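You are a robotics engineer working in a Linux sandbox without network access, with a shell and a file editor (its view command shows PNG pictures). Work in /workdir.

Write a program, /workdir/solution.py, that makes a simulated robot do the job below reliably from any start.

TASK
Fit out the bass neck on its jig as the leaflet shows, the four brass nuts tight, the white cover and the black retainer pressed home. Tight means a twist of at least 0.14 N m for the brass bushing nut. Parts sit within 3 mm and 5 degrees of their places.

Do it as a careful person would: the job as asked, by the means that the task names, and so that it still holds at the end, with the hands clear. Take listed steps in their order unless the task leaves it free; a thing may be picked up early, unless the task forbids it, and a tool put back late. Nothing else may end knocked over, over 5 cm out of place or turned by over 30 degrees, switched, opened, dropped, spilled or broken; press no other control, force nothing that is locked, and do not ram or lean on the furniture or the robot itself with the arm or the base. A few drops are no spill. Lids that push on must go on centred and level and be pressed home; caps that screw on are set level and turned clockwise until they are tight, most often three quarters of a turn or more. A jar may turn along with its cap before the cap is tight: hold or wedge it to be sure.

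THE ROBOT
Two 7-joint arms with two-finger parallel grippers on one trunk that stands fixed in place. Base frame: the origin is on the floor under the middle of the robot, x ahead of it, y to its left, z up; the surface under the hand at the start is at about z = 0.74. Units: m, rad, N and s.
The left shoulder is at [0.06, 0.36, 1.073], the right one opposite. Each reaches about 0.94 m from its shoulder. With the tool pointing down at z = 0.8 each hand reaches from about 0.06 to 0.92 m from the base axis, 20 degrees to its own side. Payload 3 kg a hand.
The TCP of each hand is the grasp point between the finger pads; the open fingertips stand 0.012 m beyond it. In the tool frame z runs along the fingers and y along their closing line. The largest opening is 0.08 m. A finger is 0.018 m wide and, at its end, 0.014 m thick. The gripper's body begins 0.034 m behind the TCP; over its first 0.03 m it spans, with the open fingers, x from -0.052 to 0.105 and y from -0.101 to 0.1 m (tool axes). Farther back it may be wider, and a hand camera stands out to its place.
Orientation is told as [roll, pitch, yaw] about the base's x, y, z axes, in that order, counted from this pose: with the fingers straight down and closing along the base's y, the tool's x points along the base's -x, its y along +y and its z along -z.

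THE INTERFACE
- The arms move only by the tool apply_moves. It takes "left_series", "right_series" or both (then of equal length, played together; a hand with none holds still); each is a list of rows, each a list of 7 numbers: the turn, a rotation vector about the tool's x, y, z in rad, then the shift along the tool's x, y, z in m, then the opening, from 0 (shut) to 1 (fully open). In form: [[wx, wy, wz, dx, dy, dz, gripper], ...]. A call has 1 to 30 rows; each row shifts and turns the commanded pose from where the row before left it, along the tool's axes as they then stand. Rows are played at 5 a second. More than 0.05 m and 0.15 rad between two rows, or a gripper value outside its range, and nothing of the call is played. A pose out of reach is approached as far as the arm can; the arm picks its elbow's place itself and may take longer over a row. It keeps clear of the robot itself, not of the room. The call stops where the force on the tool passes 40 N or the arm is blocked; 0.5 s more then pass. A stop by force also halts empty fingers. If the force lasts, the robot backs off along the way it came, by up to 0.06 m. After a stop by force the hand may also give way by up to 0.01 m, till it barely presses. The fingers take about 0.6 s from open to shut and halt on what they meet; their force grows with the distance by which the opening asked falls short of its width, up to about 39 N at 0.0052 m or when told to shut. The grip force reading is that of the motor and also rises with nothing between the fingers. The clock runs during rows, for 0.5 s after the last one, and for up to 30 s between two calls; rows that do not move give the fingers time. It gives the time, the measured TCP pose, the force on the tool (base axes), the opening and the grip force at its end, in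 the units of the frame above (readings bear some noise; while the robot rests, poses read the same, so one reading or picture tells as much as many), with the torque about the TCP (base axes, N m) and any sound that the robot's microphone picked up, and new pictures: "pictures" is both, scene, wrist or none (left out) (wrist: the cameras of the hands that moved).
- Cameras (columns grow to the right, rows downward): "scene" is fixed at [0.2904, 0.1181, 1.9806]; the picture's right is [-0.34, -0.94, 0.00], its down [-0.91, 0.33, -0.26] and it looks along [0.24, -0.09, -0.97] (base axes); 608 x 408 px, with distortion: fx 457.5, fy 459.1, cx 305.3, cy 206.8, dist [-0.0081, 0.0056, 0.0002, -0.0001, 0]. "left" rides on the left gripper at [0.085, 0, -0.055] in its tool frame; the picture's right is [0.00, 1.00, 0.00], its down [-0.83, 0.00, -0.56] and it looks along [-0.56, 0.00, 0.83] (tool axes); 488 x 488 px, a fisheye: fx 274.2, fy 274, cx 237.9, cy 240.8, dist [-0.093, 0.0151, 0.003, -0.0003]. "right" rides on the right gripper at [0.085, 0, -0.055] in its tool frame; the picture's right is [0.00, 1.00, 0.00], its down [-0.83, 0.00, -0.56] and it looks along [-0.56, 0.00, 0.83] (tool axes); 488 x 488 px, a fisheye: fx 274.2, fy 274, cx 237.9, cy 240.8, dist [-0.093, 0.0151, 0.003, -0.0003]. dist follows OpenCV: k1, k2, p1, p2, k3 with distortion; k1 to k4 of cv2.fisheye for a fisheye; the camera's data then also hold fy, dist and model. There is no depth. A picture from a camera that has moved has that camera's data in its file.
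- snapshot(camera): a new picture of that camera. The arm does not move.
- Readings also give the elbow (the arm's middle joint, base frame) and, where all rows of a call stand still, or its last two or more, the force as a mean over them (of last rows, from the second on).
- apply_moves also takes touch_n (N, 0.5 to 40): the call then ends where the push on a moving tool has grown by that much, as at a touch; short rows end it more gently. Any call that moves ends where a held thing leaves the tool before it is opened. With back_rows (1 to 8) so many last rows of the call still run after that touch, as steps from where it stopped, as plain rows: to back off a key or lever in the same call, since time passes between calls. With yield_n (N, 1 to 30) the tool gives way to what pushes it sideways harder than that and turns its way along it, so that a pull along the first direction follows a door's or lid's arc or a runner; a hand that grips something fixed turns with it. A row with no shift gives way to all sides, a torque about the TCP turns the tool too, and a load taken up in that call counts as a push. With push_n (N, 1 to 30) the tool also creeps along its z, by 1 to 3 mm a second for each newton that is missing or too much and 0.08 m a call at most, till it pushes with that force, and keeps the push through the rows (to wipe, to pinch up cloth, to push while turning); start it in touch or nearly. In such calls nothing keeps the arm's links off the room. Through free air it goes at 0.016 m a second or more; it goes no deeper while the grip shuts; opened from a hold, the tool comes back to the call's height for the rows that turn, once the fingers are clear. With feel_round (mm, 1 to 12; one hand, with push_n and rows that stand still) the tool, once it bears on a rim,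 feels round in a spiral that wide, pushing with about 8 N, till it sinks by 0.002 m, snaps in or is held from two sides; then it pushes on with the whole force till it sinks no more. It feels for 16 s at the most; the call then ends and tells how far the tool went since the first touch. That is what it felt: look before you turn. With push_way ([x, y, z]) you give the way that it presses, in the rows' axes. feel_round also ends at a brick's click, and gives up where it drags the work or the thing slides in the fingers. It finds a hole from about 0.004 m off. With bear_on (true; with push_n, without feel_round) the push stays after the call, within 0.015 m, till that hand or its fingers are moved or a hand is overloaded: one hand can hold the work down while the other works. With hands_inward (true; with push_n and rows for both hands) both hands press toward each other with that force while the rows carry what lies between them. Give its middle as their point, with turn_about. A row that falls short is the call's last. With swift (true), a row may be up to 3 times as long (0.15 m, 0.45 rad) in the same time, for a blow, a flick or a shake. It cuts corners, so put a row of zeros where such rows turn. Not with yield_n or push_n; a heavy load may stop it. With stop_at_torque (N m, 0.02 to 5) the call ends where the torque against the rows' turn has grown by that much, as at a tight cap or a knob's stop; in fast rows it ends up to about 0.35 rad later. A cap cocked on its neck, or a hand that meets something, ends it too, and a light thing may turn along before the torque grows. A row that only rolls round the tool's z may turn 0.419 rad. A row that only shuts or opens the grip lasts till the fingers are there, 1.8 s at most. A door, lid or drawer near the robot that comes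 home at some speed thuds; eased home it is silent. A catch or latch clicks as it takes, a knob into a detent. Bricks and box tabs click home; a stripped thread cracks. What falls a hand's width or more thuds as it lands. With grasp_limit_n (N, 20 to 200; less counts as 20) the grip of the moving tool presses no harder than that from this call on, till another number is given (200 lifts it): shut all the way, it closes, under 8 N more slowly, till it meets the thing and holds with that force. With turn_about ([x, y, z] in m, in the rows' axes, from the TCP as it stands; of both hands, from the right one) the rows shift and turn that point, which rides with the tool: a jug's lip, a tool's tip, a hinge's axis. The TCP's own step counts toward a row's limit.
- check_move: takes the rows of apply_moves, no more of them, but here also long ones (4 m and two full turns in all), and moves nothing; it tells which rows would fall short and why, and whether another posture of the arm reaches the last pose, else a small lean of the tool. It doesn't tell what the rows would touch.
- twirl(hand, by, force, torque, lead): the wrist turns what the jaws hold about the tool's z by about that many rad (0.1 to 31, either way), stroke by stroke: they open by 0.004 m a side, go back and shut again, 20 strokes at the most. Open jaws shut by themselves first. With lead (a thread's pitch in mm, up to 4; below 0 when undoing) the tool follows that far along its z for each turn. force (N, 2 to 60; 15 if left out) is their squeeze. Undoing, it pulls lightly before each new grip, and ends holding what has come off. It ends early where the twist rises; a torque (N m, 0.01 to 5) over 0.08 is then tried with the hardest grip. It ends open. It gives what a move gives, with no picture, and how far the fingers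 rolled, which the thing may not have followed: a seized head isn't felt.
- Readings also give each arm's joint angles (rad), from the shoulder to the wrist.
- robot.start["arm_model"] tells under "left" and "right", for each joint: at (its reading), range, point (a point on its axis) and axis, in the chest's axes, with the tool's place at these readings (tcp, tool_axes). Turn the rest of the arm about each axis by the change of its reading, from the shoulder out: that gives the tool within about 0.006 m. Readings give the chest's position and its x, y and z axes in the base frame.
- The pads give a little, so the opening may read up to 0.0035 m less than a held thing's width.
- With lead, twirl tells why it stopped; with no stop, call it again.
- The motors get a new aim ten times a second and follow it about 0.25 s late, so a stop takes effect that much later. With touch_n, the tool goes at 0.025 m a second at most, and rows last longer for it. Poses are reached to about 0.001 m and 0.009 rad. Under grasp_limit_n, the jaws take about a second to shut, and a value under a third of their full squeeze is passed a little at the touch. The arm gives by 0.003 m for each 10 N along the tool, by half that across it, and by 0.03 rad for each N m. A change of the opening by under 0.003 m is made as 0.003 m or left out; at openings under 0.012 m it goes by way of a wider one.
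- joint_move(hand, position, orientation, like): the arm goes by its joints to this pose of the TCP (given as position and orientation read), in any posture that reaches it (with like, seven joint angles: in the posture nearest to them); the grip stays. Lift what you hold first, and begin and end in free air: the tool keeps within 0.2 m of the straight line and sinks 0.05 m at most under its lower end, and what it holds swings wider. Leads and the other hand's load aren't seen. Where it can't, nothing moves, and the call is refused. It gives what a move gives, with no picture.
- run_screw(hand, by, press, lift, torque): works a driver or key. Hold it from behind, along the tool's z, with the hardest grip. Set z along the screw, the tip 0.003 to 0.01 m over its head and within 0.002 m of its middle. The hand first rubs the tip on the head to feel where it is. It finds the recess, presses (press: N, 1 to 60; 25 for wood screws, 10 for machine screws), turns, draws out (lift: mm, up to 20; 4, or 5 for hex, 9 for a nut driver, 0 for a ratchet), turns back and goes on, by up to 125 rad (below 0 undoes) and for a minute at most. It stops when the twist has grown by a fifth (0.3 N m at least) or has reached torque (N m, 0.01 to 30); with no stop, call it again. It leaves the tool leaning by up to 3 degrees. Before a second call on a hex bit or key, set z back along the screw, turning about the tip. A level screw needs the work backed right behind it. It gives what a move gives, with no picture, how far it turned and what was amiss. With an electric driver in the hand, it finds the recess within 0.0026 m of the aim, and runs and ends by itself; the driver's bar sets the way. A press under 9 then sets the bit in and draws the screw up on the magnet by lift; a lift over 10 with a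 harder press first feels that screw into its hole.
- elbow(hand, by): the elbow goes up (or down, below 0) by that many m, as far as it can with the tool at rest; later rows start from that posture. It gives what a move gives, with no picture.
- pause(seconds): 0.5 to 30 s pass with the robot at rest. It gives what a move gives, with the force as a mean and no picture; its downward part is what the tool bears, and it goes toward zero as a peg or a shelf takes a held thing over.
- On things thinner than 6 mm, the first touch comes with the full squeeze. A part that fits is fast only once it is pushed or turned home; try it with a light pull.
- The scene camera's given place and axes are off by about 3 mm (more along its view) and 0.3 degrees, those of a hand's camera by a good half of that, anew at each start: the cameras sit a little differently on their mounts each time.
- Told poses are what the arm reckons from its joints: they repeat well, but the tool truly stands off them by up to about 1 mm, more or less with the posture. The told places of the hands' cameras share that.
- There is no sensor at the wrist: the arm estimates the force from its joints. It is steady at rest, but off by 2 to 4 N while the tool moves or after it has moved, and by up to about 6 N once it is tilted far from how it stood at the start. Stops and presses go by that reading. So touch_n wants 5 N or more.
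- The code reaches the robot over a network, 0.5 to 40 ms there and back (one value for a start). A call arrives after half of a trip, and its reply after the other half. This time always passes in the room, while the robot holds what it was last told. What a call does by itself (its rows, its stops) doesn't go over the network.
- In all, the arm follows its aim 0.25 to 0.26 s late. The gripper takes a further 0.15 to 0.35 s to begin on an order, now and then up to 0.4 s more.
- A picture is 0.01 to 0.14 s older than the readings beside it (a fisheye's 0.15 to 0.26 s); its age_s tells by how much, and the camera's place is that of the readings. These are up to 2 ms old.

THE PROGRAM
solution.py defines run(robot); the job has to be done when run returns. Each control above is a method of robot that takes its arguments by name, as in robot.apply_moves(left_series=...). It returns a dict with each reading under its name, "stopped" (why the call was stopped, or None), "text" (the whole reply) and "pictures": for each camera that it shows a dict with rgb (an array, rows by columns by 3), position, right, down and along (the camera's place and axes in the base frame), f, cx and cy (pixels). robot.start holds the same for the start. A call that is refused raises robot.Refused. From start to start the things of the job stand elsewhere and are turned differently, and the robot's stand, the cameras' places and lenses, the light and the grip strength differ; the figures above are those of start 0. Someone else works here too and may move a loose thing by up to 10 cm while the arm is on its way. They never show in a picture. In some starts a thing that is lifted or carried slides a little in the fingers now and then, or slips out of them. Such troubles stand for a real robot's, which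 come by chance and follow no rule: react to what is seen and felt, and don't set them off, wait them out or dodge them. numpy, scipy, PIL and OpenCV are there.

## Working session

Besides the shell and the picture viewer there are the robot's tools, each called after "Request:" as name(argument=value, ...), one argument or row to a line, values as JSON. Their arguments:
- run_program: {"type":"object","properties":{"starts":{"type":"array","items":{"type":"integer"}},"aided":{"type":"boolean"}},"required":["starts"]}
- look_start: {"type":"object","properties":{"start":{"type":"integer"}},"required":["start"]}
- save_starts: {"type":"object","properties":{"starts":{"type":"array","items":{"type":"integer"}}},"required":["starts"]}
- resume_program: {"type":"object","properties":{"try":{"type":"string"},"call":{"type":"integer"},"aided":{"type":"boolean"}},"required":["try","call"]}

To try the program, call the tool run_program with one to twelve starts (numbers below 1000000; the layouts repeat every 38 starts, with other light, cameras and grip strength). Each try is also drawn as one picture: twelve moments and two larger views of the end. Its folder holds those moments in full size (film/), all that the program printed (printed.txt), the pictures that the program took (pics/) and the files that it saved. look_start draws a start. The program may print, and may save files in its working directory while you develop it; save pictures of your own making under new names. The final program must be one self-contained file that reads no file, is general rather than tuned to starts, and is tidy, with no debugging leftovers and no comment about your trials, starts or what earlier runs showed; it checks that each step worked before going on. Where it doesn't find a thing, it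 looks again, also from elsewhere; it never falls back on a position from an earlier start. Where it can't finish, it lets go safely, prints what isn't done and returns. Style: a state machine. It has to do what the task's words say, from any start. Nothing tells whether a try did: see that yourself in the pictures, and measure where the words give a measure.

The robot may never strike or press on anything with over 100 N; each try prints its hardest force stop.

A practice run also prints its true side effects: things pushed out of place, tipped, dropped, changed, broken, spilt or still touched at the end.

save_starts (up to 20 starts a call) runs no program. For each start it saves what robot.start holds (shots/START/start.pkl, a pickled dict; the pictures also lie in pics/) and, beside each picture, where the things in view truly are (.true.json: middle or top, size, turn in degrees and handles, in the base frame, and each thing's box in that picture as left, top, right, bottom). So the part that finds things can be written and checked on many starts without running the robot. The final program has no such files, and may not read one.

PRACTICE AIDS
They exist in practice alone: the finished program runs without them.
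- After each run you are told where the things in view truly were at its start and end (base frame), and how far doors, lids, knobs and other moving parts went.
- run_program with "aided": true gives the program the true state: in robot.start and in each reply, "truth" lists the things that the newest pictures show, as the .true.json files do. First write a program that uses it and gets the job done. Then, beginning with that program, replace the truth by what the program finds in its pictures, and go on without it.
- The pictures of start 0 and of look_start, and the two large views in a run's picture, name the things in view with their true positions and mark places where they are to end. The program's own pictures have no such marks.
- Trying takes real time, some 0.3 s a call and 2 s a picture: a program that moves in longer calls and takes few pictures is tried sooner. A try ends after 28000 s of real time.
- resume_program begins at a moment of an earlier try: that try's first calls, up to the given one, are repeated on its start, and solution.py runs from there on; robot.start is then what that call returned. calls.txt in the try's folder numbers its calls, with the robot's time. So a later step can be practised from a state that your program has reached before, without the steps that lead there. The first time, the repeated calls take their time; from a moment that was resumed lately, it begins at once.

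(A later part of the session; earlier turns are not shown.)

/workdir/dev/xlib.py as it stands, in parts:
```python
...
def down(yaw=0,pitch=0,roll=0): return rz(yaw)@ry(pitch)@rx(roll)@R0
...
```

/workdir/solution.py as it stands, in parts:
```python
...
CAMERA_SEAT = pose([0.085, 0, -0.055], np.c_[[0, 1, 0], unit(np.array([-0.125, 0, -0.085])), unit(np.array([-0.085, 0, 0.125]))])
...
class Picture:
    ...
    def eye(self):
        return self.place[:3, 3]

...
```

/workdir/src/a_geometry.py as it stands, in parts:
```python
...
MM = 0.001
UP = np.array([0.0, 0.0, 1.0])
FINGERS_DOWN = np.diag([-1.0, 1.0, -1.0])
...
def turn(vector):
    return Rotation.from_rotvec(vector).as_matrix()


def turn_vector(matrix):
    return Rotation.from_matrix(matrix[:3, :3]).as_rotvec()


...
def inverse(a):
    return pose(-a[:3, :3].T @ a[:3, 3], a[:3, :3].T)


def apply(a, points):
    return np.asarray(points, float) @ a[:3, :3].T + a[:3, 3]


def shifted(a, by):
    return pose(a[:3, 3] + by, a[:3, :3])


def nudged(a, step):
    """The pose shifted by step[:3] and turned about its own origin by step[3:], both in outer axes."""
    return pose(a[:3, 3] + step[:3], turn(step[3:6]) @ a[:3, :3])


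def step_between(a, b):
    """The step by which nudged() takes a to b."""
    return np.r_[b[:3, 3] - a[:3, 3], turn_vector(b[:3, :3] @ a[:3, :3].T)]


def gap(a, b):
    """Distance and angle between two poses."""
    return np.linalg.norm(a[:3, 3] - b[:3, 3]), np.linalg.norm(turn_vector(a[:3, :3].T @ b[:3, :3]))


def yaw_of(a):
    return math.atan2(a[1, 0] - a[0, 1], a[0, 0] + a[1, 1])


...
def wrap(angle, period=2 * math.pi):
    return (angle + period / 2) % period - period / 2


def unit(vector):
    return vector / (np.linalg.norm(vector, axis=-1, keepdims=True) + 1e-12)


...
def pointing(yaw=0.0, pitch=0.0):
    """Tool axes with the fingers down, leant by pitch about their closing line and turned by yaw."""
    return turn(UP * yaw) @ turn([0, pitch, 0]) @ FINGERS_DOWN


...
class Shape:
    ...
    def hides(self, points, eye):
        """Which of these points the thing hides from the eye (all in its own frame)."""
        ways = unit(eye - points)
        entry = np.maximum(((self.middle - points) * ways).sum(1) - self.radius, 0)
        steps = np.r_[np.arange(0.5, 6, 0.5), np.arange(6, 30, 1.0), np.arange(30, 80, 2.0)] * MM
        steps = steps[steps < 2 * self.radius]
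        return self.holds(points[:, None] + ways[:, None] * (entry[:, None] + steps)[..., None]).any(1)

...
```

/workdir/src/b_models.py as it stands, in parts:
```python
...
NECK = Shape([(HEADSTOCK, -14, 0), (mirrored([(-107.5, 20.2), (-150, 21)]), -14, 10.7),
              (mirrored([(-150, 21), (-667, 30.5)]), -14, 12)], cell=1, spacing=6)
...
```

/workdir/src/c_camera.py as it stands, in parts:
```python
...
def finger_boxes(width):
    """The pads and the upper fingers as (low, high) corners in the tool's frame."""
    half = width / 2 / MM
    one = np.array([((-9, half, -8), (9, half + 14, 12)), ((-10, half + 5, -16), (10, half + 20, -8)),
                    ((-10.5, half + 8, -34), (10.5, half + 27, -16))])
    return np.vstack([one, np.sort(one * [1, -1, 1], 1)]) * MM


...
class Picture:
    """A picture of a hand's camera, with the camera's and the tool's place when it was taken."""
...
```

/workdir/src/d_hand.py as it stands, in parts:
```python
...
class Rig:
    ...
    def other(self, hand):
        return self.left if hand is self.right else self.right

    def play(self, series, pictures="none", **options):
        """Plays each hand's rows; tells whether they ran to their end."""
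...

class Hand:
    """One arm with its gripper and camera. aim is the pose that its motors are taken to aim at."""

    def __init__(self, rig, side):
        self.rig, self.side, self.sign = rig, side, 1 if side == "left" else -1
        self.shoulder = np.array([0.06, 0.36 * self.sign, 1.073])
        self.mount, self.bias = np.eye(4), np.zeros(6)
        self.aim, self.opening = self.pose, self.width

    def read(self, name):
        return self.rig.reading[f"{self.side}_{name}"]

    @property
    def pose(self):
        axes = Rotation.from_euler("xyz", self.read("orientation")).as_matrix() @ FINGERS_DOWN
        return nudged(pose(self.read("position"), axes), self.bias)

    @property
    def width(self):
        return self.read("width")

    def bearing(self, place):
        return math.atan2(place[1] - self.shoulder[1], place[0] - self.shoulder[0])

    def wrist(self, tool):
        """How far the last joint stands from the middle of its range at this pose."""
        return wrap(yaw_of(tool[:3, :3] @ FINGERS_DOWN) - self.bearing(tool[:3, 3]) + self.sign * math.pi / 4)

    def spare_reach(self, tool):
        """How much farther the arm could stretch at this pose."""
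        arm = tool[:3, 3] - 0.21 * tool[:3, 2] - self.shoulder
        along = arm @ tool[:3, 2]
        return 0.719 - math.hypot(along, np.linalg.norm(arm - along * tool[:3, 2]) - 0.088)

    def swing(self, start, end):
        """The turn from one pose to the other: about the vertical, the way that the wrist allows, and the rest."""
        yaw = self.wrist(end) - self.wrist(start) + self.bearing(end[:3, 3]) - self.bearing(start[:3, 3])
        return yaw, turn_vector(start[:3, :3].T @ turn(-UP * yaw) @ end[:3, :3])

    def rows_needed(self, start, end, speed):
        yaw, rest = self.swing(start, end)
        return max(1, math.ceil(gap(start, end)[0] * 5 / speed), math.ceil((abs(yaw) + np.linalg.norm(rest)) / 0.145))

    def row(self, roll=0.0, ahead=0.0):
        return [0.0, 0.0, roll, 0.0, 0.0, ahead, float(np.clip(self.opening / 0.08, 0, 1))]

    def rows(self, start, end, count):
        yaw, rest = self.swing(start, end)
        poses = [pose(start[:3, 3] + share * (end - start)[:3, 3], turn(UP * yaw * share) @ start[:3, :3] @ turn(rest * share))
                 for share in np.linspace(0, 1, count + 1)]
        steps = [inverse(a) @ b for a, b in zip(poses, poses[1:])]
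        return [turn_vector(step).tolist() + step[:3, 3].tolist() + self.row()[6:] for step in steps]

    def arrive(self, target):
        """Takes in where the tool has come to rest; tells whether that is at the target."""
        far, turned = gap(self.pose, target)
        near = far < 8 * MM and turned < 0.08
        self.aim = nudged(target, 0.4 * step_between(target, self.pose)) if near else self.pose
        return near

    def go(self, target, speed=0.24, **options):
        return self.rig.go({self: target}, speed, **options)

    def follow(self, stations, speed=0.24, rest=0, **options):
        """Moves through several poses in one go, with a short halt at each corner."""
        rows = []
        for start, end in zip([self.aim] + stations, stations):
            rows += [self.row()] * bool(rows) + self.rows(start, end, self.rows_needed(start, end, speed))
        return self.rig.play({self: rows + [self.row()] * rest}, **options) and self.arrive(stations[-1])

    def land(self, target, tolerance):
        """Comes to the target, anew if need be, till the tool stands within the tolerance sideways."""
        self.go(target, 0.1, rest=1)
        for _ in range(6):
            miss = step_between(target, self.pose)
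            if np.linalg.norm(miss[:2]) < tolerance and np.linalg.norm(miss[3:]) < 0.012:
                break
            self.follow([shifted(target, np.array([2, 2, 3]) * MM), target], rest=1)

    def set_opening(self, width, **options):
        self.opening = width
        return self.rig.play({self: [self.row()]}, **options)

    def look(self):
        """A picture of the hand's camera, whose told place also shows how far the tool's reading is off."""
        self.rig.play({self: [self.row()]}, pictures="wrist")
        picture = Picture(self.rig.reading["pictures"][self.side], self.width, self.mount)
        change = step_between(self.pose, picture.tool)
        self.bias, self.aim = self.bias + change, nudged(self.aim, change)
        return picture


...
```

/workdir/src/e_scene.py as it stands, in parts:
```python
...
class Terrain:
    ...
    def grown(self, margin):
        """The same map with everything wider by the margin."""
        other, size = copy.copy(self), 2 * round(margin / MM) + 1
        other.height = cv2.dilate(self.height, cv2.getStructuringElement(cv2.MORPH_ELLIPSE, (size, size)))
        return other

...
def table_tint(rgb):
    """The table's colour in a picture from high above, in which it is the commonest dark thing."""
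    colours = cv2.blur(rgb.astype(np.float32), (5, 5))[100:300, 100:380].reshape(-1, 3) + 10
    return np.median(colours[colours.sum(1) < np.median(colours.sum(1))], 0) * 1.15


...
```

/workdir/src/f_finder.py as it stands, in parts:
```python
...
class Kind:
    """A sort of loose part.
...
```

View /workdir/start0/pics/000_scene.png

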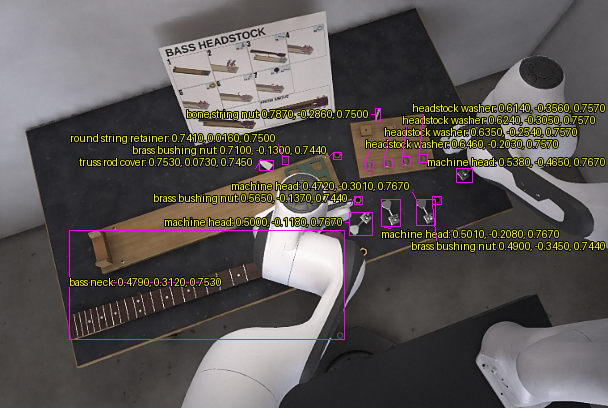

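```bash
cd /workdir; for f in x2 x3 x4 x5 x6; do echo "#### $f"; cat dev/$f.py; done | cut -c1-330
```

```text
#### x2
def run(robot):
    robot=Proxy(robot); rig=Rig(robot); R,L=rig.right,rig.left
    rng=np.random.default_rng(1)
    rig.go({L:pose([.45,.5,1.10],pointing(0,.15)),R:pose([.5,-.2,1.1],pointing(0,.15))})
    G=rough_plate(R.look()); G=calib(R,G)
    T=pose([.6,-.15,.9],pointing(0.5,0)); R.go(T); T=R.look().tool; R.aim=T
    def path(ps):
        rows=[]
        for p in ps: rows+=R.rows(R.aim,p,1); R.aim=p
        rig.play({R:rows})
    def loc(T,P): return np.round((inverse(T)@P)[:3,3]*1e3,2).tolist()
    for i in range(7):
        d=rng.integers(-2,3,3); path([R.aim@pose(d*MM)]); p=R.look(); print('int',d,loc(R.aim,p.tool))
    for i in range(6):
        d=rng.integers(-2,3,3); path([shifted(R.aim,d*MM)]); p=R.look(); print('base int',d,np.round((p.tool-R.aim)[:3,3]*1e3,2))
    R.set_opening(0)
    for name,spot in (('table',[-.2,-.085,-.035]),('plate',[0,0,0]),('jig',[-.15,0,-.017])):
        P=apply(G,spot); R.go(pose(P+UP*.08,pointing())); R.go(pose(P+UP*.016,pointing())); R.look(); out=[]
        for k in range(8):
            R.go(shifted(R.aim,-UP*MM)); rig.call('pause',seconds=.5); out.append((round(R.aim[2,3]*1e3,1),round(R.pose[2,3]*1e3,1),R.read('force')[2]))
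        print(name,[(float(a),float(b),c) for a,b,c in out],R.look().tool[2,3]); R.go(shifted(R.aim,UP*.08))
#### x3
def run(robot):
    robot=Proxy(robot); print({k:robot.start.get(k) for k in('t','right_position')}, os.getcwd())
    st=5 if robot.start['t']<162 else 4
    rig,G,robot.all=load_state(__import__('glob').glob(f'/workdir/runs/012_start{st}/state*pkl')[0],robot); R,L=rig.right,rig.left
    N=things(robot,'bass neck')[0]
    R.opening=.08
    travel(R,camera_on(N[:3,3],.16,0,.3),.9); f=fit(HEAD,N,[R.look()],slack(3,0,0,1)); print('neck',mmdeg(step_between(N,f.place)),f[1:3]); N=f.place
    R.go(pose([.5,-.25,.95],pointing()))
    grasp=pose([-.3,0,.006],pointing(0)); L.opening=.07
    travel(L,shifted(N@grasp,UP*.05)); L.go(N@grasp,.08); p=L.look(); say(L,'at grasp'); print(L.read('torque'))
    L.set_opening(0); say(L,'closed'); held=inverse(p.tool)@N
    L.go(shifted(L.aim,UP*.015),.03); rig.call('pause',seconds=.5); say(L,'lifted'); print(L.read('torque'))
    goal=G@pose([0,0,HEAD_TOP-PLATE_TOP])
    L.go(shifted(L.aim,UP*.08),.08); say(L,'up')
    L.go(shifted(goal@inverse(held),UP*.052),.1); say(L,'over')
    R.go(camera_on(G[:3,3]+UP*.05,.17,0.5,0.2))
    def measure(tag,sl=slack(3,3,1,.7)):
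        nonlocal held
        t=L.look().tool; p=R.look(); f=fit(HEAD,t@held,[p],sl,(9,6,4,3,2,1.5)); print(tag,'seen-exp',mmdeg(step_between(t@held,f.place)),'seen-goal',mmdeg(step_between(goal,f.place)),round(f.support,2)); held=inverse(t)@f.place
    measure('a')
    L.go(shifted(goal@inverse(held),UP*.046),.05); measure('b')
    for z in (.034,.022,.016,.008,.001):
        T=shifted(goal@inverse(held),UP*z)
        if z<.03: T=shifted(L.aim,UP*(z-zl))
        zl=z; L.go(T,.02); measure(f'z{z}'); say(L,'');print(L.read('torque'))
    L.set_opening(.07); measure('released'); L.go(shifted(L.aim,UP*.08)); 
    for spot in ([-.6,0,.02],[-.11,0,.025]):
      for yaw,pitch in ((0,.5),(-1.57,0.2),(0,-.1),(1.2,.2)):
        travel(L,camera_on(apply(G,spot),.14,yaw,pitch),.9); L.look()
      R.go(pose([.5,-.3,.95],pointing()))
    travel(L,pose([.45,.5,1.0],pointing()))
    checkpoint((rig,G,robot.all),rig,'neck')
#### x4
def run(robot):
    robot=Proxy(robot); rig,G,robot.all=find_state(robot); R,L=rig.right,rig.left
    N=G@pose([0,0,HEAD_TOP-PLATE_TOP]); W=things(robot,'headstock washer'); K=things(robot,'brass bushing nut')
    for k in (0,1,2,3):
        px,py=POSTS[k]
        held=pick(robot,R,WASHER,'headstock washer',W[k],lambda M:0.0,.0105,.034)
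        N1,p=aim_at(R,N,WASHER,held,apply(N,[px*MM,py*MM,0]),0); goal=N1@pose([px*MM,py*MM,0])
        f=fit(POST,goal,[p],slack(1,0,0,0),(3,2,1.5),[(WASHER,p.tool@held)]); print('   post',mmdeg(step_between(goal,f.place)),round(f.support,2))
        T=pose(goal[:3,3]-pointing(0)@held[:3,3],pointing(0))+0
        R.go(shifted(T,UP*.035),.1); land(R,shifted(T,UP*.012),.4e-3)
        ok=R.go(shifted(R.aim,-UP*.013),.02,touch_n=7); print('   down',ok,mmdeg(step_between(T,R.pose)),R.width); R.look()
        R.set_opening(.03); R.go(shifted(R.aim,UP*.05),.1); p=R.look()
        f=fit(WASHER,goal,[p],slack(1,0,0,0),(3,2,1.5),posts_on(N1)); print('   placed',mmdeg(step_between(goal,f.place)),round(f.support,2),[(t['centre'],t['tilt']) for t in robot.truth if 'washer' in t['name'] and t['centre'][2]>.78])
    checkpoint((rig,G,robot.all),rig,'washers'); print(robot.n)
    for k in (0,):
        px,py=POSTS[k]
        held=pick(robot,R,NUT,'brass bushing nut',K[k+1],lambda M:wrap(yaw_of(M)+math.pi/2,math.pi/3),.0135,.034)
        N1,p=aim_at(R,N,NUT,held,apply(N,[px*MM,py*MM,0]),0); goal=N1@pose([px*MM,py*MM,0])
        T=pose(goal[:3,3]-pointing(0)@held[:3,3],pointing(0))+0
        R.go(shifted(T,UP*.035),.1); land(R,shifted(T,UP*.014),.4e-3)
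        ok=R.go(shifted(R.aim,-UP*.014),.02,touch_n=6); print('   down',ok,mmdeg(step_between(T,R.pose)),R.width); R.look()
        checkpoint((rig,G,robot.all),rig,'nut'); print(robot.n)
        for i in range(5):
            rig.call('twirl',hand='right',by=6.3,lead=1.0,torque=.2); R.aim=R.pose; print('   twirl',mmdeg(step_between(T,R.pose)),R.width,R.read('torque'),rig.reading['t'],notes(rig)); R.look()
            print([(t['centre'],t['yaw'],t['tilt']) for t in robot.truth if 'brass' in t['name'] and t['centre'][2]>.78])
#### x5
def tr(robot,name): return [(t['centre'],t['yaw'],t['tilt']) for t in robot.truth if name in t['name'] and t['centre'][2]>.78]
def run(robot):
    robot=Proxy(robot); rig,G,robot.all=find_state(robot); R,L=rig.right,rig.left
    N=G@pose([0,0,HEAD_TOP-PLATE_TOP]); print(robot.truth[0])
    Z=lambda g,w=0,dz=0:[0,0,w,0,0,dz,g]
    w0=R.wrist(R.pose); print('wrist',w0,R.read('joint angles')); z0=R.pose[2,3]
    op=.027/.08
    back=int((2.7-w0)/(math.pi/3))*math.pi/3; n=math.ceil(back/.41)
    rig.play({R:[Z(op)]+[Z(op,-back/n)]*n+[Z(op),Z(0)]}); say(R,'wound'); print(R.read('joint angles'))
    S=5*math.pi/3 if w0+back-5*math.pi/3>-2.8 else 4*math.pi/3; print('stroke',S)
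    for i in range(6):
        t0=rig.reading['t']
        rig.play({R:[Z(0,S/13)]*13},stop_at_torque=.15); say(R,'turned'); print('     ',R.read('torque'),R.read('joint angles')[6],rig.reading['t']-t0)
        rig.play({R:[Z(op),Z(op,0,S/6.283*.001)]+[Z(op,-S/13)]*13+[Z(op),Z(0)]}); say(R,'back'); R.look(); print('     ',tr(robot,'brass'),rig.reading['t']-t0)
    rig.play({R:[Z(0,back/2/8)]*8},stop_at_torque=.1);say(R,'turned')
    for i in range(3):
        t0=rig.reading['t']; rig.call('twirl',hand='right',by=9,lead=1.0,torque=.2); R.aim=R.pose; print('   twirl',fmt(R.pose),R.width,R.read('torque'),rig.reading['t']-t0,rig.reading['stopped'],notes(rig)); txt=notes(rig); R.look(); print(tr(robot,'brass'))
        if 'rolled: 9' not in txt and 'rolled: 8.9' not in txt: break
    R.set_opening(0); rig.call('pause',seconds=.5); print('closed',R.width,R.read('torque'))
    for i in range(4):
        rig.play({R:[Z(0,.012)]+[Z(0)]*3}); print('  turn',R.read('orientation')[2],R.read('torque'),R.width)
        if abs(R.read('torque')[2])>.2: break
    R.look(); print(tr(robot,'brass'))
    R.set_opening(.03); R.aim=R.pose; R.go(shifted(R.aim,UP*.05),.1)
    checkpoint((rig,G,robot.all),rig,'tight'); print(robot.n)
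    # flat washer
    W=[true_pose(t) for t in robot.truth if 'washer' in t['name'] and abs(t['centre'][0]-.559)<.005][0]; W[2,3]=HEAD_TOP
    R.opening=.03; travel(R,pose(W[:3,3]+UP*.05,pointing(0))); R.go(pose(W[:3,3]+UP*.017,pointing(0)),.1)
    R.go(shifted(R.aim,-UP*.01),.02,touch_n=6); say(R,'touch'); R.look()
    R.set_opening(0); say(R,'closed'); R.look(); R.go(shifted(R.aim,UP*.04),.05); say(R,'lifted'); R.look(); print(tr(robot,'washer'))
#### x6
def tr(robot,name): return [(t['centre'],t['yaw'],t['tilt']) for t in robot.truth if name in t['name'] and t['centre'][2]>.78]
def run(robot):
    robot=Proxy(robot); rig,G,robot.all=find_state(robot); R,L=rig.right,rig.left
    N=G@pose([0,0,HEAD_TOP-PLATE_TOP])
    Z=lambda g,w=0,dz=0:[0,0,w,0,0,dz,g]
    R.go(shifted(R.aim,-UP*.05),.1)
    rig.play({R:[Z(.375,-.1),Z(.375,.1),Z(.375),Z(.375)]}); print('base',R.read('orientation')[2],R.read('torque'))
    R.set_opening(0)
    for i in range(30):
        rig.play({R:[Z(0,.04)]+[Z(0)]*2}); a=(R.read('orientation')[2],R.read('torque')[2],R.width,notes(rig)[38:]); 
        if i%2: rig.robot.snapshot(camera='right')
        print('  turn',a,[t[1] for t in tr(robot,'brass')],[t[1] for t in tr(robot,'machine')],[t[1] for t in tr(robot,'neck')])
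        if abs(a[1])>1.2: break
    R.set_opening(.03); R.aim=R.pose; R.go(shifted(R.aim,UP*.05),.1)
    # bone
    B=things(robot,'bone string nut')[0]; B=fresh(robot,'bone string nut',B)
    held=pick(robot,R,BONE,'bone string nut',B,lambda M:wrap(yaw_of(M)+math.pi/2,math.pi)+math.pi/2,.0183,.02)
    y=yaw_of(N); axes=pointing(0)
    goal=N@pose([SLOT_X*MM,0,SLOT_FLOOR*MM],yaw=math.pi/2)
    if abs(R.wrist(goal@inverse(held)))>2: goal=goal@pose(yaw=math.pi)
    T=goal@inverse(held); travel(R,shifted(T,UP*.04)); p=R.look()
    f=fit(HEAD,N,[p],slack(1.5,0,0,.3),(3,2,1.5),posts_on(N)+[(BONE,p.tool@held)]); print('   head',mmdeg(step_between(N,f.place)),round(f.support,2),f.count)
    g=fit(BONE,held,[p.from_tool()],slack(1.5,.2,0,1)); print('   in hand',mmdeg(step_between(held,g.place)),round(g.support,2),R.width)
    T=f.place@inverse(N)@T
    land(R,shifted(T,UP*.009),.3e-3)
    ok=R.go(shifted(R.aim,-UP*.012),.02,touch_n=7); print('   down',ok,mmdeg(step_between(T,R.pose)),R.width); R.look()
    if step_between(T,R.pose)[2]>.002:
        rig.play({R:[R.still()]*3},push_n=8,feel_round=2); R.aim=R.pose; print('   feel',mmdeg(step_between(T,R.pose)),notes(rig))
    R.set_opening(.012); R.go(shifted(R.aim,UP*.04),.1); R.look(); print(tr(robot,'bone'))
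    checkpoint((rig,G,robot.all),rig,'bone'); print(robot.n)
    # retainer
    B=things(robot,'round string retainer')[0]
    held=pick(robot,R,RETAINER,'round string retainer',B,lambda M:0,.024,.034)
    N1,p=aim_at(R,N,RETAINER,held,N[:3,3],0,.07); goal=N1@pose([0,0,-.008])
    T=pose(goal[:3,3]-pointing(0)@held[:3,3],pointing(0))
    land(R,shifted(T,UP*.011),.3e-3)
    ok=R.go(shifted(R.aim,-UP*.014),.02,touch_n=6); print('   down',ok,mmdeg(step_between(T,R.pose)),R.width,notes(rig)); R.look(); print(tr(robot,'retainer'))
    rig.play({R:[R.still()]*3},push_n=15,feel_round=2); R.aim=R.pose; print('   feel',mmdeg(step_between(T,R.pose)),notes(rig)); R.look(); print(tr(robot,'retainer'))
    R.set_opening(.026); R.go(shifted(R.aim,UP*.025),.1); R.look(); R.set_opening(0); print(tr(robot,'retainer'))
    for F in (10,20,30):
        R.go(shifted(R.aim,-UP*.03),.02,touch_n=F); say(R,f'press {F}'); print(notes(rig)); R.go(shifted(R.pose,UP*.005),.05); R.look(); print(tr(robot,'retainer'))
    # cover
    B=things(robot,'truss rod cover')[0]
    held=pick(robot,R,COVER,'truss rod cover',B,lambda M:wrap(yaw_of(M),math.pi),.0165,.034)
    goal=N@pose([COVER_X*MM,0,-.0066])
    T=goal@inverse(held); travel(R,shifted(T,UP*.045)); p=R.look()
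    f=fit(HEAD,N,[p],slack(1.5,0,0,.3),(3,2,1.5),posts_on(N)+[(COVER,p.tool@held)]); print('   head',mmdeg(step_between(N,f.place)),round(f.support,2),f.count)
    g=fit(COVER,held,[p.from_tool()],slack(1.5,.5,2,3)); print('   in hand',mmdeg(step_between(held,g.place)),round(g.support,2),R.width)
    T=f.place@inverse(N)@goal@inverse(g.place)
    land(R,shifted(T,UP*.009),.3e-3)
    ok=R.go(shifted(R.aim,-UP*.012),.02,touch_n=6); print('   down',ok,mmdeg(step_between(T,R.pose)),R.width,notes(rig)); R.look(); print(tr(robot,'cover'))
    checkpoint((rig,G,robot.all),rig,'cover'); print(robot.n)
    rig.play({R:[R.still()]*3},push_n=12,feel_round=2); R.aim=R.pose; print('   feel',mmdeg(step_between(T,R.pose)),notes(rig)); R.look(); print(tr(robot,'cover'))
    R.set_opening(.028); R.go(shifted(R.aim,UP*.015),.1); R.look(); R.set_opening(0); print(tr(robot,'cover'))
    for F in (10,20,30):
        R.go(shifted(R.aim,-UP*.03),.02,touch_n=F); say(R,f'press {F}'); print(notes(rig)); R.go(shifted(R.pose,UP*.005),.05); R.look(); print(tr(robot,'cover'))
    R.go(shifted(R.aim,UP*.05),.1); R.look()
```

```bash
cd /workdir; grep -h "joint\|^[0-9.-]* True\|^True\|^False" runs/018_start*/printed.txt | cut -c1-300 | head -20; tail -60 runs/017_start5/printed.txt | cut -c1-260
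```

```text
True [-0.309, 0.222, 0.744, 2.559, 1.908, 1.276, -2.805] [0.892, 0.141, -0.88, 2.681, 1.628, 1.663, -1.194]
0.06 True [-1.06, 59.92, 0.09] [-0.04, 0.1, 0.15] [-0.15, 0.12, 0.39] [-0.01, -0.06, 0.27] [-0.7, 0.8, 0.9] 
0.02 True [-0.92, 20.08, -0.42] [0.07, 0.11, 0.13] [-0.15, -0.28, 0.29] [-0.01, -0.06, 0.04] [-0.5, -0.3, -0.4] 
0.01 True [-0.62, 9.98, -0.32] [0.07, 0.11, 0.13] [-0.15, 0.02, 0.39] [-0.01, -0.06, 0.04] [-0.8, 0.7, 0.4] 
0 True [0.28, -0.12, -0.02] [0.07, 0.11, -0.27] [-0.15, 0.12, 0.29] [-0.01, -0.06, -0.01] [-1.5, 2.1, -0.1] 
-0.005 True [0.07, -5.41, -0.02] [0.08, 0.09, -0.34] [-0.15, 0.02, 0.39] [-0.01, -0.06, 0.17] [-1.1, 0.8, 0.6] 
True True
True
True
  turn (-0.22, 0.03, 0.0206, '') [116.0] [-92.0, 90.0, -90.0, 90.0] [-90.0]
  turn (-0.255, 0.02, 0.0204, '') [116.0] [-92.0, 90.0, -90.0, 90.0] [-90.0]
  turn (-0.297, 0.01, 0.0204, '') [116.0] [-92.0, 90.0, -90.0, 90.0] [-90.0]
  turn (-0.338, 0.01, 0.0202, '') [116.0] [-92.0, 90.0, -90.0, 90.0] [-90.0]
  turn (-0.378, 0.02, 0.0197, '') [116.0] [-92.0, 90.0, -90.0, 90.0] [-90.0]
  turn (-0.421, -0.01, 0.0194, '') [116.0] [-92.0, 90.0, -90.0, 90.0] [-90.0]
  turn (-0.459, -0.05, 0.0192, '') [116.0] [-92.0, 90.0, -90.0, 90.0] [-90.0]
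bone string nut [-0.95, 0.67, 0.0] [-0.0, -0.0, 1.16] 0.17
   at [1.13, -0.38, 3.63] [0.06, -0.11, -0.11]
    closed [615.39, -53.51, 770.43] [-1 F [0.5, -3.0, 1.9] w 0.0 0.0 stopped in row 1 (right hand): the force on the tool passed  []
   in hand [1.92, -0.1, 0.03] [-0.0, -0.0, 0.68] 0.15 0.0
   head [-0.92, -1.02, 0.0] [-0.0, 0.0, -0.18] 0.59 714
   in hand [-0.21, 0.56, -0.0] [0.0, 0.0, 0.06] 0.16 0.0
   land 1 [-0.11, -0.15, -1.01] [0.21, -0.02, 0.08]
   down True [-0.11, 0.05, -3.91] [0.21, -0.02, 0.08] 0.0
[]
552
round string retainer [0.09, 0.29, -0.0] [-0.0, 0.0, 0.01] 0.43
   at [1.09, 0.61, 3.42] [0.29, -0.08, -0.05]
    closed [447.18, -196.1, 767.42] [0. F [-2.3, 0.2, 0.8] w 0.0175 27.0  []
   in hand [-1.81, 0.08, -0.03] [0.0, 0.0, 0.03] 0.48 0.0175
   head [-0.63, -0.26, 0.0] [0.0, 0.0, -0.28] 0.59 836
   in hand [-1.86, 0.18, -0.04] [0.0, 0.0, 0.0] 0.47 0.0175
   land 5 [0.04, 0.16, -0.09] [0.28, -0.09, -0.05]
   down False [-0.26, 0.26, 7.61] [0.28, -0.09, -0.05] 0.0175 stops so far: 12, the hardest at 57 N | stopped in row 3 (right hand): the force on the tool changed by as much as was asked; the commanded pose now lies on the row's line, as far along as the tool 
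[([0.565, 0.073, 0.809], -77.0, 1)]
   feel [-0.86, -0.05, -1.7] [0.18, -0.31, -0.06] the right tool went since the first touch: [-0.0006, -0.0004, -0.0091] | heard: snap | stops so far: 12, the hardest at 57 N | stopped in row 3 (right hand): it sank and bears again, or is held from two sides; 
[([0.564, 0.072, 0.8], -78.0, 0)]
[([0.564, 0.072, 0.8], -78.0, 0)]
    press 10 [566.3, 72.04, 821.77] [0.03 F [1.4, -1.2, 1.3] w 0.0 21.2 stopped in row 7 (right hand): the force on the tool changed []
stops so far: 12, the hardest at 57 N | stopped in row 7 (right hand): the force on the tool changed by as much as was asked; the commanded pose now lies on the row's line, as far along as the tool got
[([0.564, 0.072, 0.8], -78.0, 0)]
    press 20 [566.21, 71.62, 821.98] [0.0 F [0.4, -1.8, 0.2] w 0.0 21.7 stopped in row 5 (right hand): the force on the tool changed []
stops so far: 12, the hardest at 57 N | stopped in row 5 (right hand): the force on the tool changed by as much as was asked; the commanded pose now lies on the row's line, as far along as the tool got
[([0.564, 0.072, 0.8], -78.0, 0)]
    press 30 [567.11, 71.52, 822.38] [0.0 F [3.0, -4.1, 2.3] w 0.0 21.1 stopped in row 6 (right hand): the force on the tool changed []
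stops so far: 12, the hardest at 57 N | stopped in row 6 (right hand): the force on the tool changed by as much as was asked; the commanded pose now lies on the row's line, as far along as the tool got
[([0.564, 0.072, 0.8], -77.0, 0)]
truss rod cover [0.39, -0.3, 0.0] [0.0, -0.0, -0.71] 0.81
   at [0.54, 0.06, 53.1] [1.01, -0.1, 0.4]
    closed [537.82, -18.24, 809.7] [-41 F [-1.1, 2.7, 5.4] w 0.0 21.3  []
   in hand [0.09, 0.85, 0.0] [0.0, -0.0, -1.07] 0.24 0.0
   head [-0.94, -1.74, 0.0] [0.0, -0.0, 0.19] 0.77 431
   in hand [0.08, -0.14, 0.05] [0.14, 0.07, 1.87] 0.16 0.0
   land 4 [-0.08, -0.25, -0.52] [0.09, -0.15, 0.23]
   down True [0.02, -0.05, -2.92] [0.09, -0.15, 0.23] 0.0 stops so far: 14, the hardest at 57 N
[]
654
   feel [-5.23, 1.15, -50.9] [-0.21, -0.06, 2.95] the right tool went since the first touch: [-0.0057, 0.0024, 0.0] | stops so far: 14, the hardest at 57 N
[]
[]
    press 10 [555.72, 151.74, 810.43] [11 F [1.2, -1.6, 0.7] w 0.0 21.1 stopped in row 6 (right hand): the force on the tool changed []
stops so far: 14, the hardest at 57 N | stopped in row 6 (right hand): the force on the tool changed by as much as was asked; the commanded pose now lies on the row's line, as far along as the tool got
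[]
    press 20 [555.63, 151.44, 809.94] [11 F [-0.4, -2.8, 0.3] w 0.0 20.9 stopped in row 5 (right hand): the force on the tool changed []
stops so far: 14, the hardest at 57 N | stopped in row 5 (right hand): the force on the tool changed by as much as was asked; the commanded pose now lies on the row's line, as far along as the tool got
[]
    press 30 [556.42, 151.44, 810.03] [11 F [0.4, -2.3, 0.9] w 0.0 21.3 stopped in row 7 (right hand): the force on the tool changed []
stops so far: 14, the hardest at 57 N | stopped in row 7 (right hand): the force on the tool changed by as much as was asked; the commanded pose now lies on the row's line, as far along as the tool got
[]
```

```bash
cd /workdir; python3 - <<'E'
import re
p='src/a_geometry.py'; s=open(p).read()
s=s.replace('''def yaw_of(a):
    return math.atan2(a[1, 0] - a[0, 1], a[0, 0] + a[1, 1])
''','''def yaw_of(a):
    return np.arctan2(a[..., 1, 0] - a[..., 0, 1], a[..., 0, 0] + a[..., 1, 1])
''')
open(p,'w').write(s)
p='src/d_hand.py'; s=open(p).read()
a=s.index('class Hand:')
s=s[:a]+'''class Hand:
    """One arm with its gripper and camera. aim is the pose that its motors are taken to aim at."""

    def __init__(self, rig, side):
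        self.rig, self.side, self.sign = rig, side, 1 if side == "left" else -1
        self.shoulder = np.array([0.06, 0.36 * self.sign, 1.073])
        self.parking = pose([0.38, 0.55 * self.sign, 1.05], pointing())
        self.mount, self.bias, self.tint = np.eye(4), np.zeros(6), None
        self.aim, self.opening = self.pose, self.width

    def read(self, name):
        return self.rig.reading[f"{self.side}_{name}"]

    @property
    def pose(self):
        axes = Rotation.from_euler("xyz", self.read("orientation")).as_matrix() @ FINGERS_DOWN
        return nudged(pose(self.read("position"), axes), self.bias)

    @property
    def width(self):
        return self.read("width")

    def bearing(self, tools):
        return np.arctan2(tools[..., 1, 3] - self.shoulder[1], tools[..., 0, 3] - self.shoulder[0])

    def wrist(self, tools):
        """How far the last joint stands from the middle of its range at these poses."""
        return wrap(yaw_of(tools[..., :3, :3] @ FINGERS_DOWN) - self.bearing(tools) + self.sign * math.pi / 4)

    def spare_reach(self, tools):
        """How much farther the arm could stretch at these poses."""
        way = tools[..., :3, 2]
        arm = tools[..., :3, 3] - 0.21 * way - self.shoulder
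        return 0.719 - np.hypot((arm * way).sum(-1), np.linalg.norm(np.cross(arm, way), axis=-1) - 0.088)

    def strain(self, tools):
        """How awkward these poses are for the arm; infinite where it cannot take them."""
        lean, wrist, spare = np.arccos(np.clip(-tools[..., 2, 2], -1, 1)), np.abs(self.wrist(tools)), self.spare_reach(tools)
        cost = 1.5 * lean + 0.05 * wrist + np.maximum(wrist - 2, 0) + np.maximum(1 - spare / (30 * MM), 0)
        return np.where((lean < 1.1) & (wrist + 0.8 * lean < 2.6) & (spare > 8 * MM), cost, np.inf)

    def drawn_in(self, tool, by):
        """The pose, moved level toward the shoulder."""
        return shifted(tool, by * unit((self.shoulder - tool[:3, 3]) * [1, 1, 0]))

    def swing(self, start, end):
        """The turn from one pose to the other: about the vertical, the way that the wrist allows, and the rest."""
        yaw = self.wrist(end) - self.wrist(start) + self.bearing(end) - self.bearing(start)
        return yaw, turn_vector(start[:3, :3].T @ turn(-UP * yaw) @ end[:3, :3])

    def rows_needed(self, start, end, speed):
        yaw, rest = self.swing(start, end)
        return max(1, math.ceil(gap(start, end)[0] * 5 / speed), math.ceil((abs(yaw) + np.linalg.norm(rest)) / 0.145))

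    def between(self, start, end, count):
        """The poses that cut the way from start to end into so many steps."""
        yaw, rest = self.swing(start, end)
        return [pose(start[:3, 3] + share * (end - start)[:3, 3], turn(UP * yaw * share) @ start[:3, :3] @ turn(rest * share))
                for share in np.linspace(0, 1, count + 1)]

    def row(self, roll=0.0, ahead=0.0):
        return [0.0, 0.0, float(roll), 0.0, 0.0, float(ahead), float(np.clip(self.opening / 0.08, 0, 1))]

    def rows(self, start, end, count):
        steps = [inverse(a) @ b for a, b in itertools.pairwise(self.between(start, end, count))]
        return [turn_vector(step).tolist() + step[:3, 3].tolist() + self.row()[6:] for step in steps]

    def arrive(self, target):
        """Takes in where the tool has come to rest; tells whether that is at the target."""
        far, turned = gap(self.pose, target)
        near = far < 8 * MM and turned < 0.08
        self.aim = nudged(target, 0.4 * step_between(target, self.pose)) if near else self.pose
        return near

    def go(self, target, speed=0.24, **options):
        return self.rig.go({self: target}, speed, **options)

    def follow(self, stations, speed=0.24, rest=0, **options):
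        """Moves through several poses in one go, with a short halt at each corner."""
        rows = []
        for start, end in itertools.pairwise([self.aim] + stations):
            rows += [self.row()] * bool(rows) + self.rows(start, end, self.rows_needed(start, end, speed))
        return self.rig.play({self: rows + [self.row()] * rest}, **options) and self.arrive(stations[-1])

    def land(self, target, tolerance):
        """Comes to the target, anew if need be, till the tool stands within the tolerance sideways."""
        arrived = self.go(target, 0.08, rest=1)
        for _ in range(5):
            miss = step_between(target, self.pose)
            if not arrived or np.linalg.norm(miss[:2]) < tolerance and np.linalg.norm(miss[3:]) < 0.012:
                break
            arrived = self.follow([shifted(target, np.array([1.5, 1.5, 3]) * MM), target], rest=1)
        return arrived

    def ease_to(self, target, force=7):
        """Moves gently till the tool is at the target or bears on something; tells how far short it stays."""
        for _ in range(3):
            before = self.pose
            if self.go(target, 0.025, touch_n=force) or min(gap(self.pose, target)[0], gap(self.pose, before)[0]) < 1.5 * MM:
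                break
        return (self.pose - target)[:3, 3] @ -target[:3, 2]

    def push_down(self, force, rows=3, **options):
        """Presses straight down with that force."""
        self.rig.play({self: [self.row()] * rows}, push_n=force, push_way=(-self.pose[2, :3]).tolist(), **options)
        self.aim = self.pose

    def set_opening(self, width, **options):
        self.opening = width
        return self.rig.play({self: [self.row()]}, **options)

    def look(self):
        """A picture of the hand's camera, whose told place also shows how far the tool's reading is off."""
        self.rig.play({self: [self.row()]}, pictures="wrist")
        shot = self.rig.reading["pictures"][self.side]
        self.tint = table_tint(shot["rgb"]) if self.tint is None else self.tint
        picture = Picture(shot, self.width, self.mount, self.tint)
        change = step_between(self.pose, picture.tool)
        self.bias, self.aim = self.bias + change, nudged(self.aim, change)
        return picture


def camera_on(spot, distance, yaw=0.0, pitch=0.0):
    """The tool's pose at which its camera looks straight at the spot."""
    axes = pointing(yaw, pitch)
    return pose(spot - axes @ (CAMERA_SEAT[:3, 3] + distance * CAMERA_SEAT[:3, 2]), axes)
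'''
open(p,'w').write(s)
E
cat > src/g_planner.py <<'E'


# ---------------------------------------------------------------- ways to hold a part

NECKS = Kind("neck", NECK, 1, [UP], 360, None, None)

# A pinch: the spot between the pads and their closing directions (degrees) in the part's frame, the width there, how
# far the fingertips may reach past the spot (mm), a penalty, and whether the part can be put in its seat that way.
Pinch = collections.namedtuple("Pinch", "spot yaws width depths penalty fitting")
ALL_ROUND, ACROSS, ALONG = range(0, 360, 15), (90, 270), (0, 180)
PINCHES = {
    NECKS: [Pinch((x, 0, -2), ACROSS, 48, (4,), abs(x + 300) / 20, True) for x in (-300, -275, -325)],
    HEADS: [Pinch((0, 0, 26), ALL_ROUND, 13.7, (9, 5), 0, True), Pinch((0, 0, 8), ACROSS, 26, (6, 2), 1, False)],
    WASHERS: [Pinch((0, 0, 0.75), ALL_ROUND, 22.6, (3.75, 0.75), 0, True)],
    NUTS: [Pinch((0, 0, 4), range(0, 360, 60), 19, (2.5, 1.5, 0.5), 0, True),
           Pinch((0, 0, 4), range(15, 360, 30), 21.2, (2.5, 0.5), 0.8, True)],
    BONES: [Pinch((x, 0, 8.5), ACROSS, 5, (2.2, 1), abs(x) / 15, True) for x in (0, -10, 10)]
    + [Pinch((0, 0, 5.6), ALONG, 40, (4, 1.7, 0.5), 0.5, False)],
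    RETAINERS: [Pinch((0, 0, 17), ALL_ROUND, 18.8, (4.5, 2.2), 0, True), Pinch((0, 0, 11.6), ALL_ROUND, 9, (2,), 0.3, False),
                Pinch((0, 0, 5), ALL_ROUND, 4.9, (2.5,), 0.8, False)],
    COVERS: [Pinch((-10, 0, 8.25), ACROSS, 21.6, (3.2, 1.55), 0, True),
             Pinch((0.15, 0, 8.25), ALONG, 40.1, (4, 1.55), 0.3, False)],
}

# A grip: the tool's pose in the part's frame, the width, a penalty, and whether it serves for seating.
Grip = collections.namedtuple("Grip", "tool width penalty fitting")


def opening_for(width):
    return max(width + 6 * MM, 12.5 * MM) if width < 45 * MM else 70 * MM


@functools.cache
def grips_of(kind):
    """Every grip in which only the pads meet the part."""
    grips = []
    for pinch in PINCHES[kind]:
        spot, width = np.array(pinch.spot) * MM, pinch.width * MM
        for yaw, pitch in itertools.product(pinch.yaws, range(48)):
            axes = pointing(math.radians(yaw - 90), pitch * math.pi / 24)
            points = (kind.shape.points - spot) @ axes / MM
            wide = np.abs(points[:, 1]) > pinch.width / 2 + 0.7
            for depth, side in itertools.product(pinch.depths, (0, -6, 6)):
                x, z = np.abs(points[:, 0] + side), points[:, 2] + 12 - depth
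                if not (wide & (x < 10) & (z < 12.3) | (x < 21) & (z < -31)).any():
                    penalty = pinch.penalty + 0.15 * (pinch.depths[0] - depth) + 0.05 * abs(side)
                    grips.append(Grip(pose(spot - axes @ [side, 0, 12 - depth] * MM, axes), width, penalty, pinch.fitting))
    return grips


# ---------------------------------------------------------------- room for the hands

def skin(boxes, spacing):
    """Points over the faces of the boxes."""
    found = []
    for low, high in boxes:
        grid = np.stack(np.meshgrid(*(np.linspace(a, b, math.ceil((b - a) / spacing) + 1) for a, b in zip(low, high))), -1)
        found.append(grid[((grid == low) | (grid == high)).any(-1)])
    return np.vstack(found)


def swept_fingers(width, opening):
    """The boxes that the fingers pass through from one width to the other."""
    both = np.array([finger_boxes(width), finger_boxes(opening)])
    return np.stack([both[:, :, 0].min(0), both[:, :, 1].max(0)], 1)


BODY_SKIN = skin(BODY_BOXES, 14 * MM)


class Room:
    """Tells where the hand fits among the things of a terrain."""

    def __init__(self, terrain):
        self.terrain = terrain
        self.tight, self.snug, self.easy, self.wide = (terrain.grown(margin * MM) for margin in (1, 2, 4, 9))

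    @staticmethod
    def headroom(terrain, tools, points):
        """How far the lowest of the tool's points stays above the terrain, at each of the poses."""
        placed = points @ tools[:, :3, :3].transpose(0, 2, 1) + tools[:, None, :3, 3]
        return (placed[..., 2] - terrain.at(placed)).min(1)

    def crowding(self, tools, width):
        """How close the hand comes to things when it grips that width at these poses; infinite where it would hit them."""
        fingers, cost = swept_fingers(width, opening_for(width)), np.full(len(tools), np.inf)
        close, free = skin(fingers, 4 * MM), np.arange(len(tools))
        for terrain, points, least in ((self.tight, skin(fingers, 1), -0.2), (self.wide, skin(BODY_BOXES, 1), 4),
                                       (self.tight, close, -0.2), (self.wide, BODY_SKIN, 4)):
            free = free[self.headroom(terrain, tools[free], points) > least * MM]
        cost[free] = sum(toll * (self.headroom(terrain, tools[free], close) < -0.2 * MM)
                         for terrain, toll in ((self.snug, 1.0), (self.easy, 0.5)))
        return cost

    def in_free_air(self, tools, opening, load=np.zeros((0, 3))):
        """By how much the hand and its load have more than enough height at these poses."""
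        points = np.vstack([skin(finger_boxes(opening), 9 * MM), BODY_SKIN, load])
        return self.headroom(self.wide, np.array(tools), points) - 12 * MM

    def route(self, hand, target, load):
        """Stations that take the hand over everything to the target: up, across and down."""
        routes = []
        for pull in (0, 0.06, 0.12, 0.2):
            corners = [hand.aim] + [hand.drawn_in(end, pull) for end in (hand.aim, target) if pull] + [target]
            way = np.array([one for a, b in itertools.pairwise(corners) for one in hand.between(a, b, hand.rows_needed(a, b, 0.07))])
            spare = self.in_free_air(way, max(hand.opening, hand.width), load)
            height = max(way[spare < 0, 2, 3] - spare[spare < 0], default=0)
            way[:, 2, 3] = np.maximum(way[:, 2, 3], height)
            stations = [shifted(corner, UP * max(height - corner[2, 3], 0)) for corner in corners] + [target]
            legs = [gap(a, b) for a, b in itertools.pairwise([hand.aim] + stations)]
            length = sum(far for far, _ in legs) + (hand.spare_reach(way).min() < 3 * MM)
            routes.append((length, [station for station, leg in zip(stations, legs) if max(leg) > 0.5 * MM] or [target]))
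            if length < gap(hand.aim, target)[0] + 0.15:
                break
        return min(routes, key=lambda route: route[0])[1]

    def viewpoints(self, hand, spot, distance, count):
        """The cost and the poses of so many clear views of the spot from different sides."""
        ranges, yaws, pitches = (1, 1.35, 1.7), np.radians(range(0, 360, 30)), (-0.2, 0.1, 0.35)
        choices = list(itertools.product(ranges, yaws, pitches))
        tools = np.array([camera_on(spot, distance * far, yaw, pitch) for far, yaw, pitch in choices])
        eyes = (tools @ CAMERA_SEAT)[:, :3, 3]
        around = spot + np.array([[0, 0, 0], [1, 1, 0], [1, -1, 0], [-1, 1, 0], [-1, -1, 0]]) * 8 * MM
        around[:, 2] = np.maximum(around[:, 2], self.terrain.at(around))
        hidden = np.array([self.terrain.hides(around, eye).mean() for eye in eyes])
        turning = np.abs(hand.wrist(tools) - hand.wrist(hand.aim))
        cost = hand.strain(tools) + 5 * hidden + 0.1 * turning + [2 * (far - 1) - 1.5 * pitch for far, _, pitch in choices]
        cost[self.in_free_air(tools, 0.08) < 0] = np.inf
        total, chosen = 0, []
        for _ in range(count):
            best = cost.argmin()
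            total += cost[best]
            chosen.append(tools[best])
            cost += 20 * np.maximum(unit(eyes - spot) @ unit(eyes[best] - spot) - 0.75, 0)
        return total, chosen


# ---------------------------------------------------------------- choosing hands and grips

Hold = collections.namedtuple("Hold", "cost hand grip place")

# The poses at which the right and the left hand meet, tip to tip, to pass a part on.
MEETING = {"right": pose([0.4, 0, 0.97], pointing(math.pi / 2, -math.pi / 2)),
           "left": pose([0.4, 0, 0.97], turn([-math.pi / 2, 0, 0]) @ pointing())}


def holds(hand, grips, places, room, shunned=()):
    """The grips in which the hand can have the part at one of the places, each with the best of them; the best first."""
    found = []
    for width in sorted({grip.width for grip in grips}):
        alike = [grip for grip in grips if grip.width == width]
        tools = np.array(places)[None] @ np.array([grip.tool for grip in alike])[:, None]
        cost = hand.strain(tools) + 0.4 * (hand.side == "left")
        for tool in shunned:
            cost += 1.5 * ((tools[..., :3, :3] * tool[:3, :3]).sum((-1, -2)) > 2.85)
        possible = np.isfinite(cost) & (cost <= np.sort(cost, 1)[:, min(5, len(places) - 1), None])
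        cost[~possible] = np.inf
        cost[possible] += room.crowding(tools[possible], width)
        found += [Hold(row.min() + grip.penalty, hand, grip, places[row.argmin()])
                  for grip, row in zip(alike, cost) if np.isfinite(row.min())]
    return sorted(found, key=lambda hold: hold.cost)


def best_carry(picks, goals, room, seating):
    """Of the picks, the one whose grip also serves best at one of the goals: (cost, pick, put), or None."""
    picks, best = [pick for pick in picks if pick.grip.fitting or not seating], None
    for first in range(0, len(picks), 60):
        if best and picks[first].cost > best[0]:
            break
        for hand in {pick.hand: None for pick in picks[first:first + 60]}:
            batch = {id(pick.grip): pick for pick in picks[first:first + 60] if pick.hand is hand}
            for put in holds(hand, [pick.grip for pick in batch.values()], goals, room):
                pick = batch[id(put.grip)]
                cost = pick.cost + put.cost - put.grip.penalty
                best = (cost, pick, put) if not best or cost < best[0] else best
    return best


def fingers_clash(a, b):
    """Whether two hands get in each other's way when they hold a part in these grips."""
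    points = apply(inverse(a.tool) @ b.tool, skin([*swept_fingers(b.width, opening_for(b.width)), BODY_BOXES[0]], 3 * MM))
    boxes = [*swept_fingers(a.width, opening_for(a.width)), *BODY_BOXES]
    return any(((points > low - 0.3 * MM) & (points < high + 0.3 * MM)).all(1).any() for low, high in boxes)


def best_handover(picks, puts):
    """The pick and the put with the other hand whose grips lie best for passing the part on: (cost, pick, put), or None."""
    pairs = []
    for giver, taker in (("right", "left"), ("left", "right")):
        givers, takers = ([hold for hold in group if hold.hand.side == side][:1500] for group, side in ((picks, giver), (puts, taker)))
        if givers and takers:
            facing = (inverse(MEETING[giver]) @ MEETING[taker])[:3, :3]
            wanted = np.array([(hold.grip.tool[:3, :3] @ facing).ravel() for hold in givers])
            off = np.arccos(np.clip((wanted @ np.array([hold.grip.tool[:3, :3].ravel() for hold in takers]).T - 1) / 2, -1, 1))
            cost = np.add.outer([hold.cost for hold in givers], [hold.cost for hold in takers]) + np.where(off < 0.85, off, np.inf)
            for i, j in zip(*np.unravel_index(np.argsort(cost, None)[:300], cost.shape)):
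                pairs += [(cost[i, j], givers[i], takers[j])] if np.isfinite(cost[i, j]) else []
    pairs.sort(key=lambda pair: pair[0])
    return next((pair for pair in pairs if not fingers_clash(pair[1].grip, pair[2].grip)), None)
E
```

```text
(no output)
```

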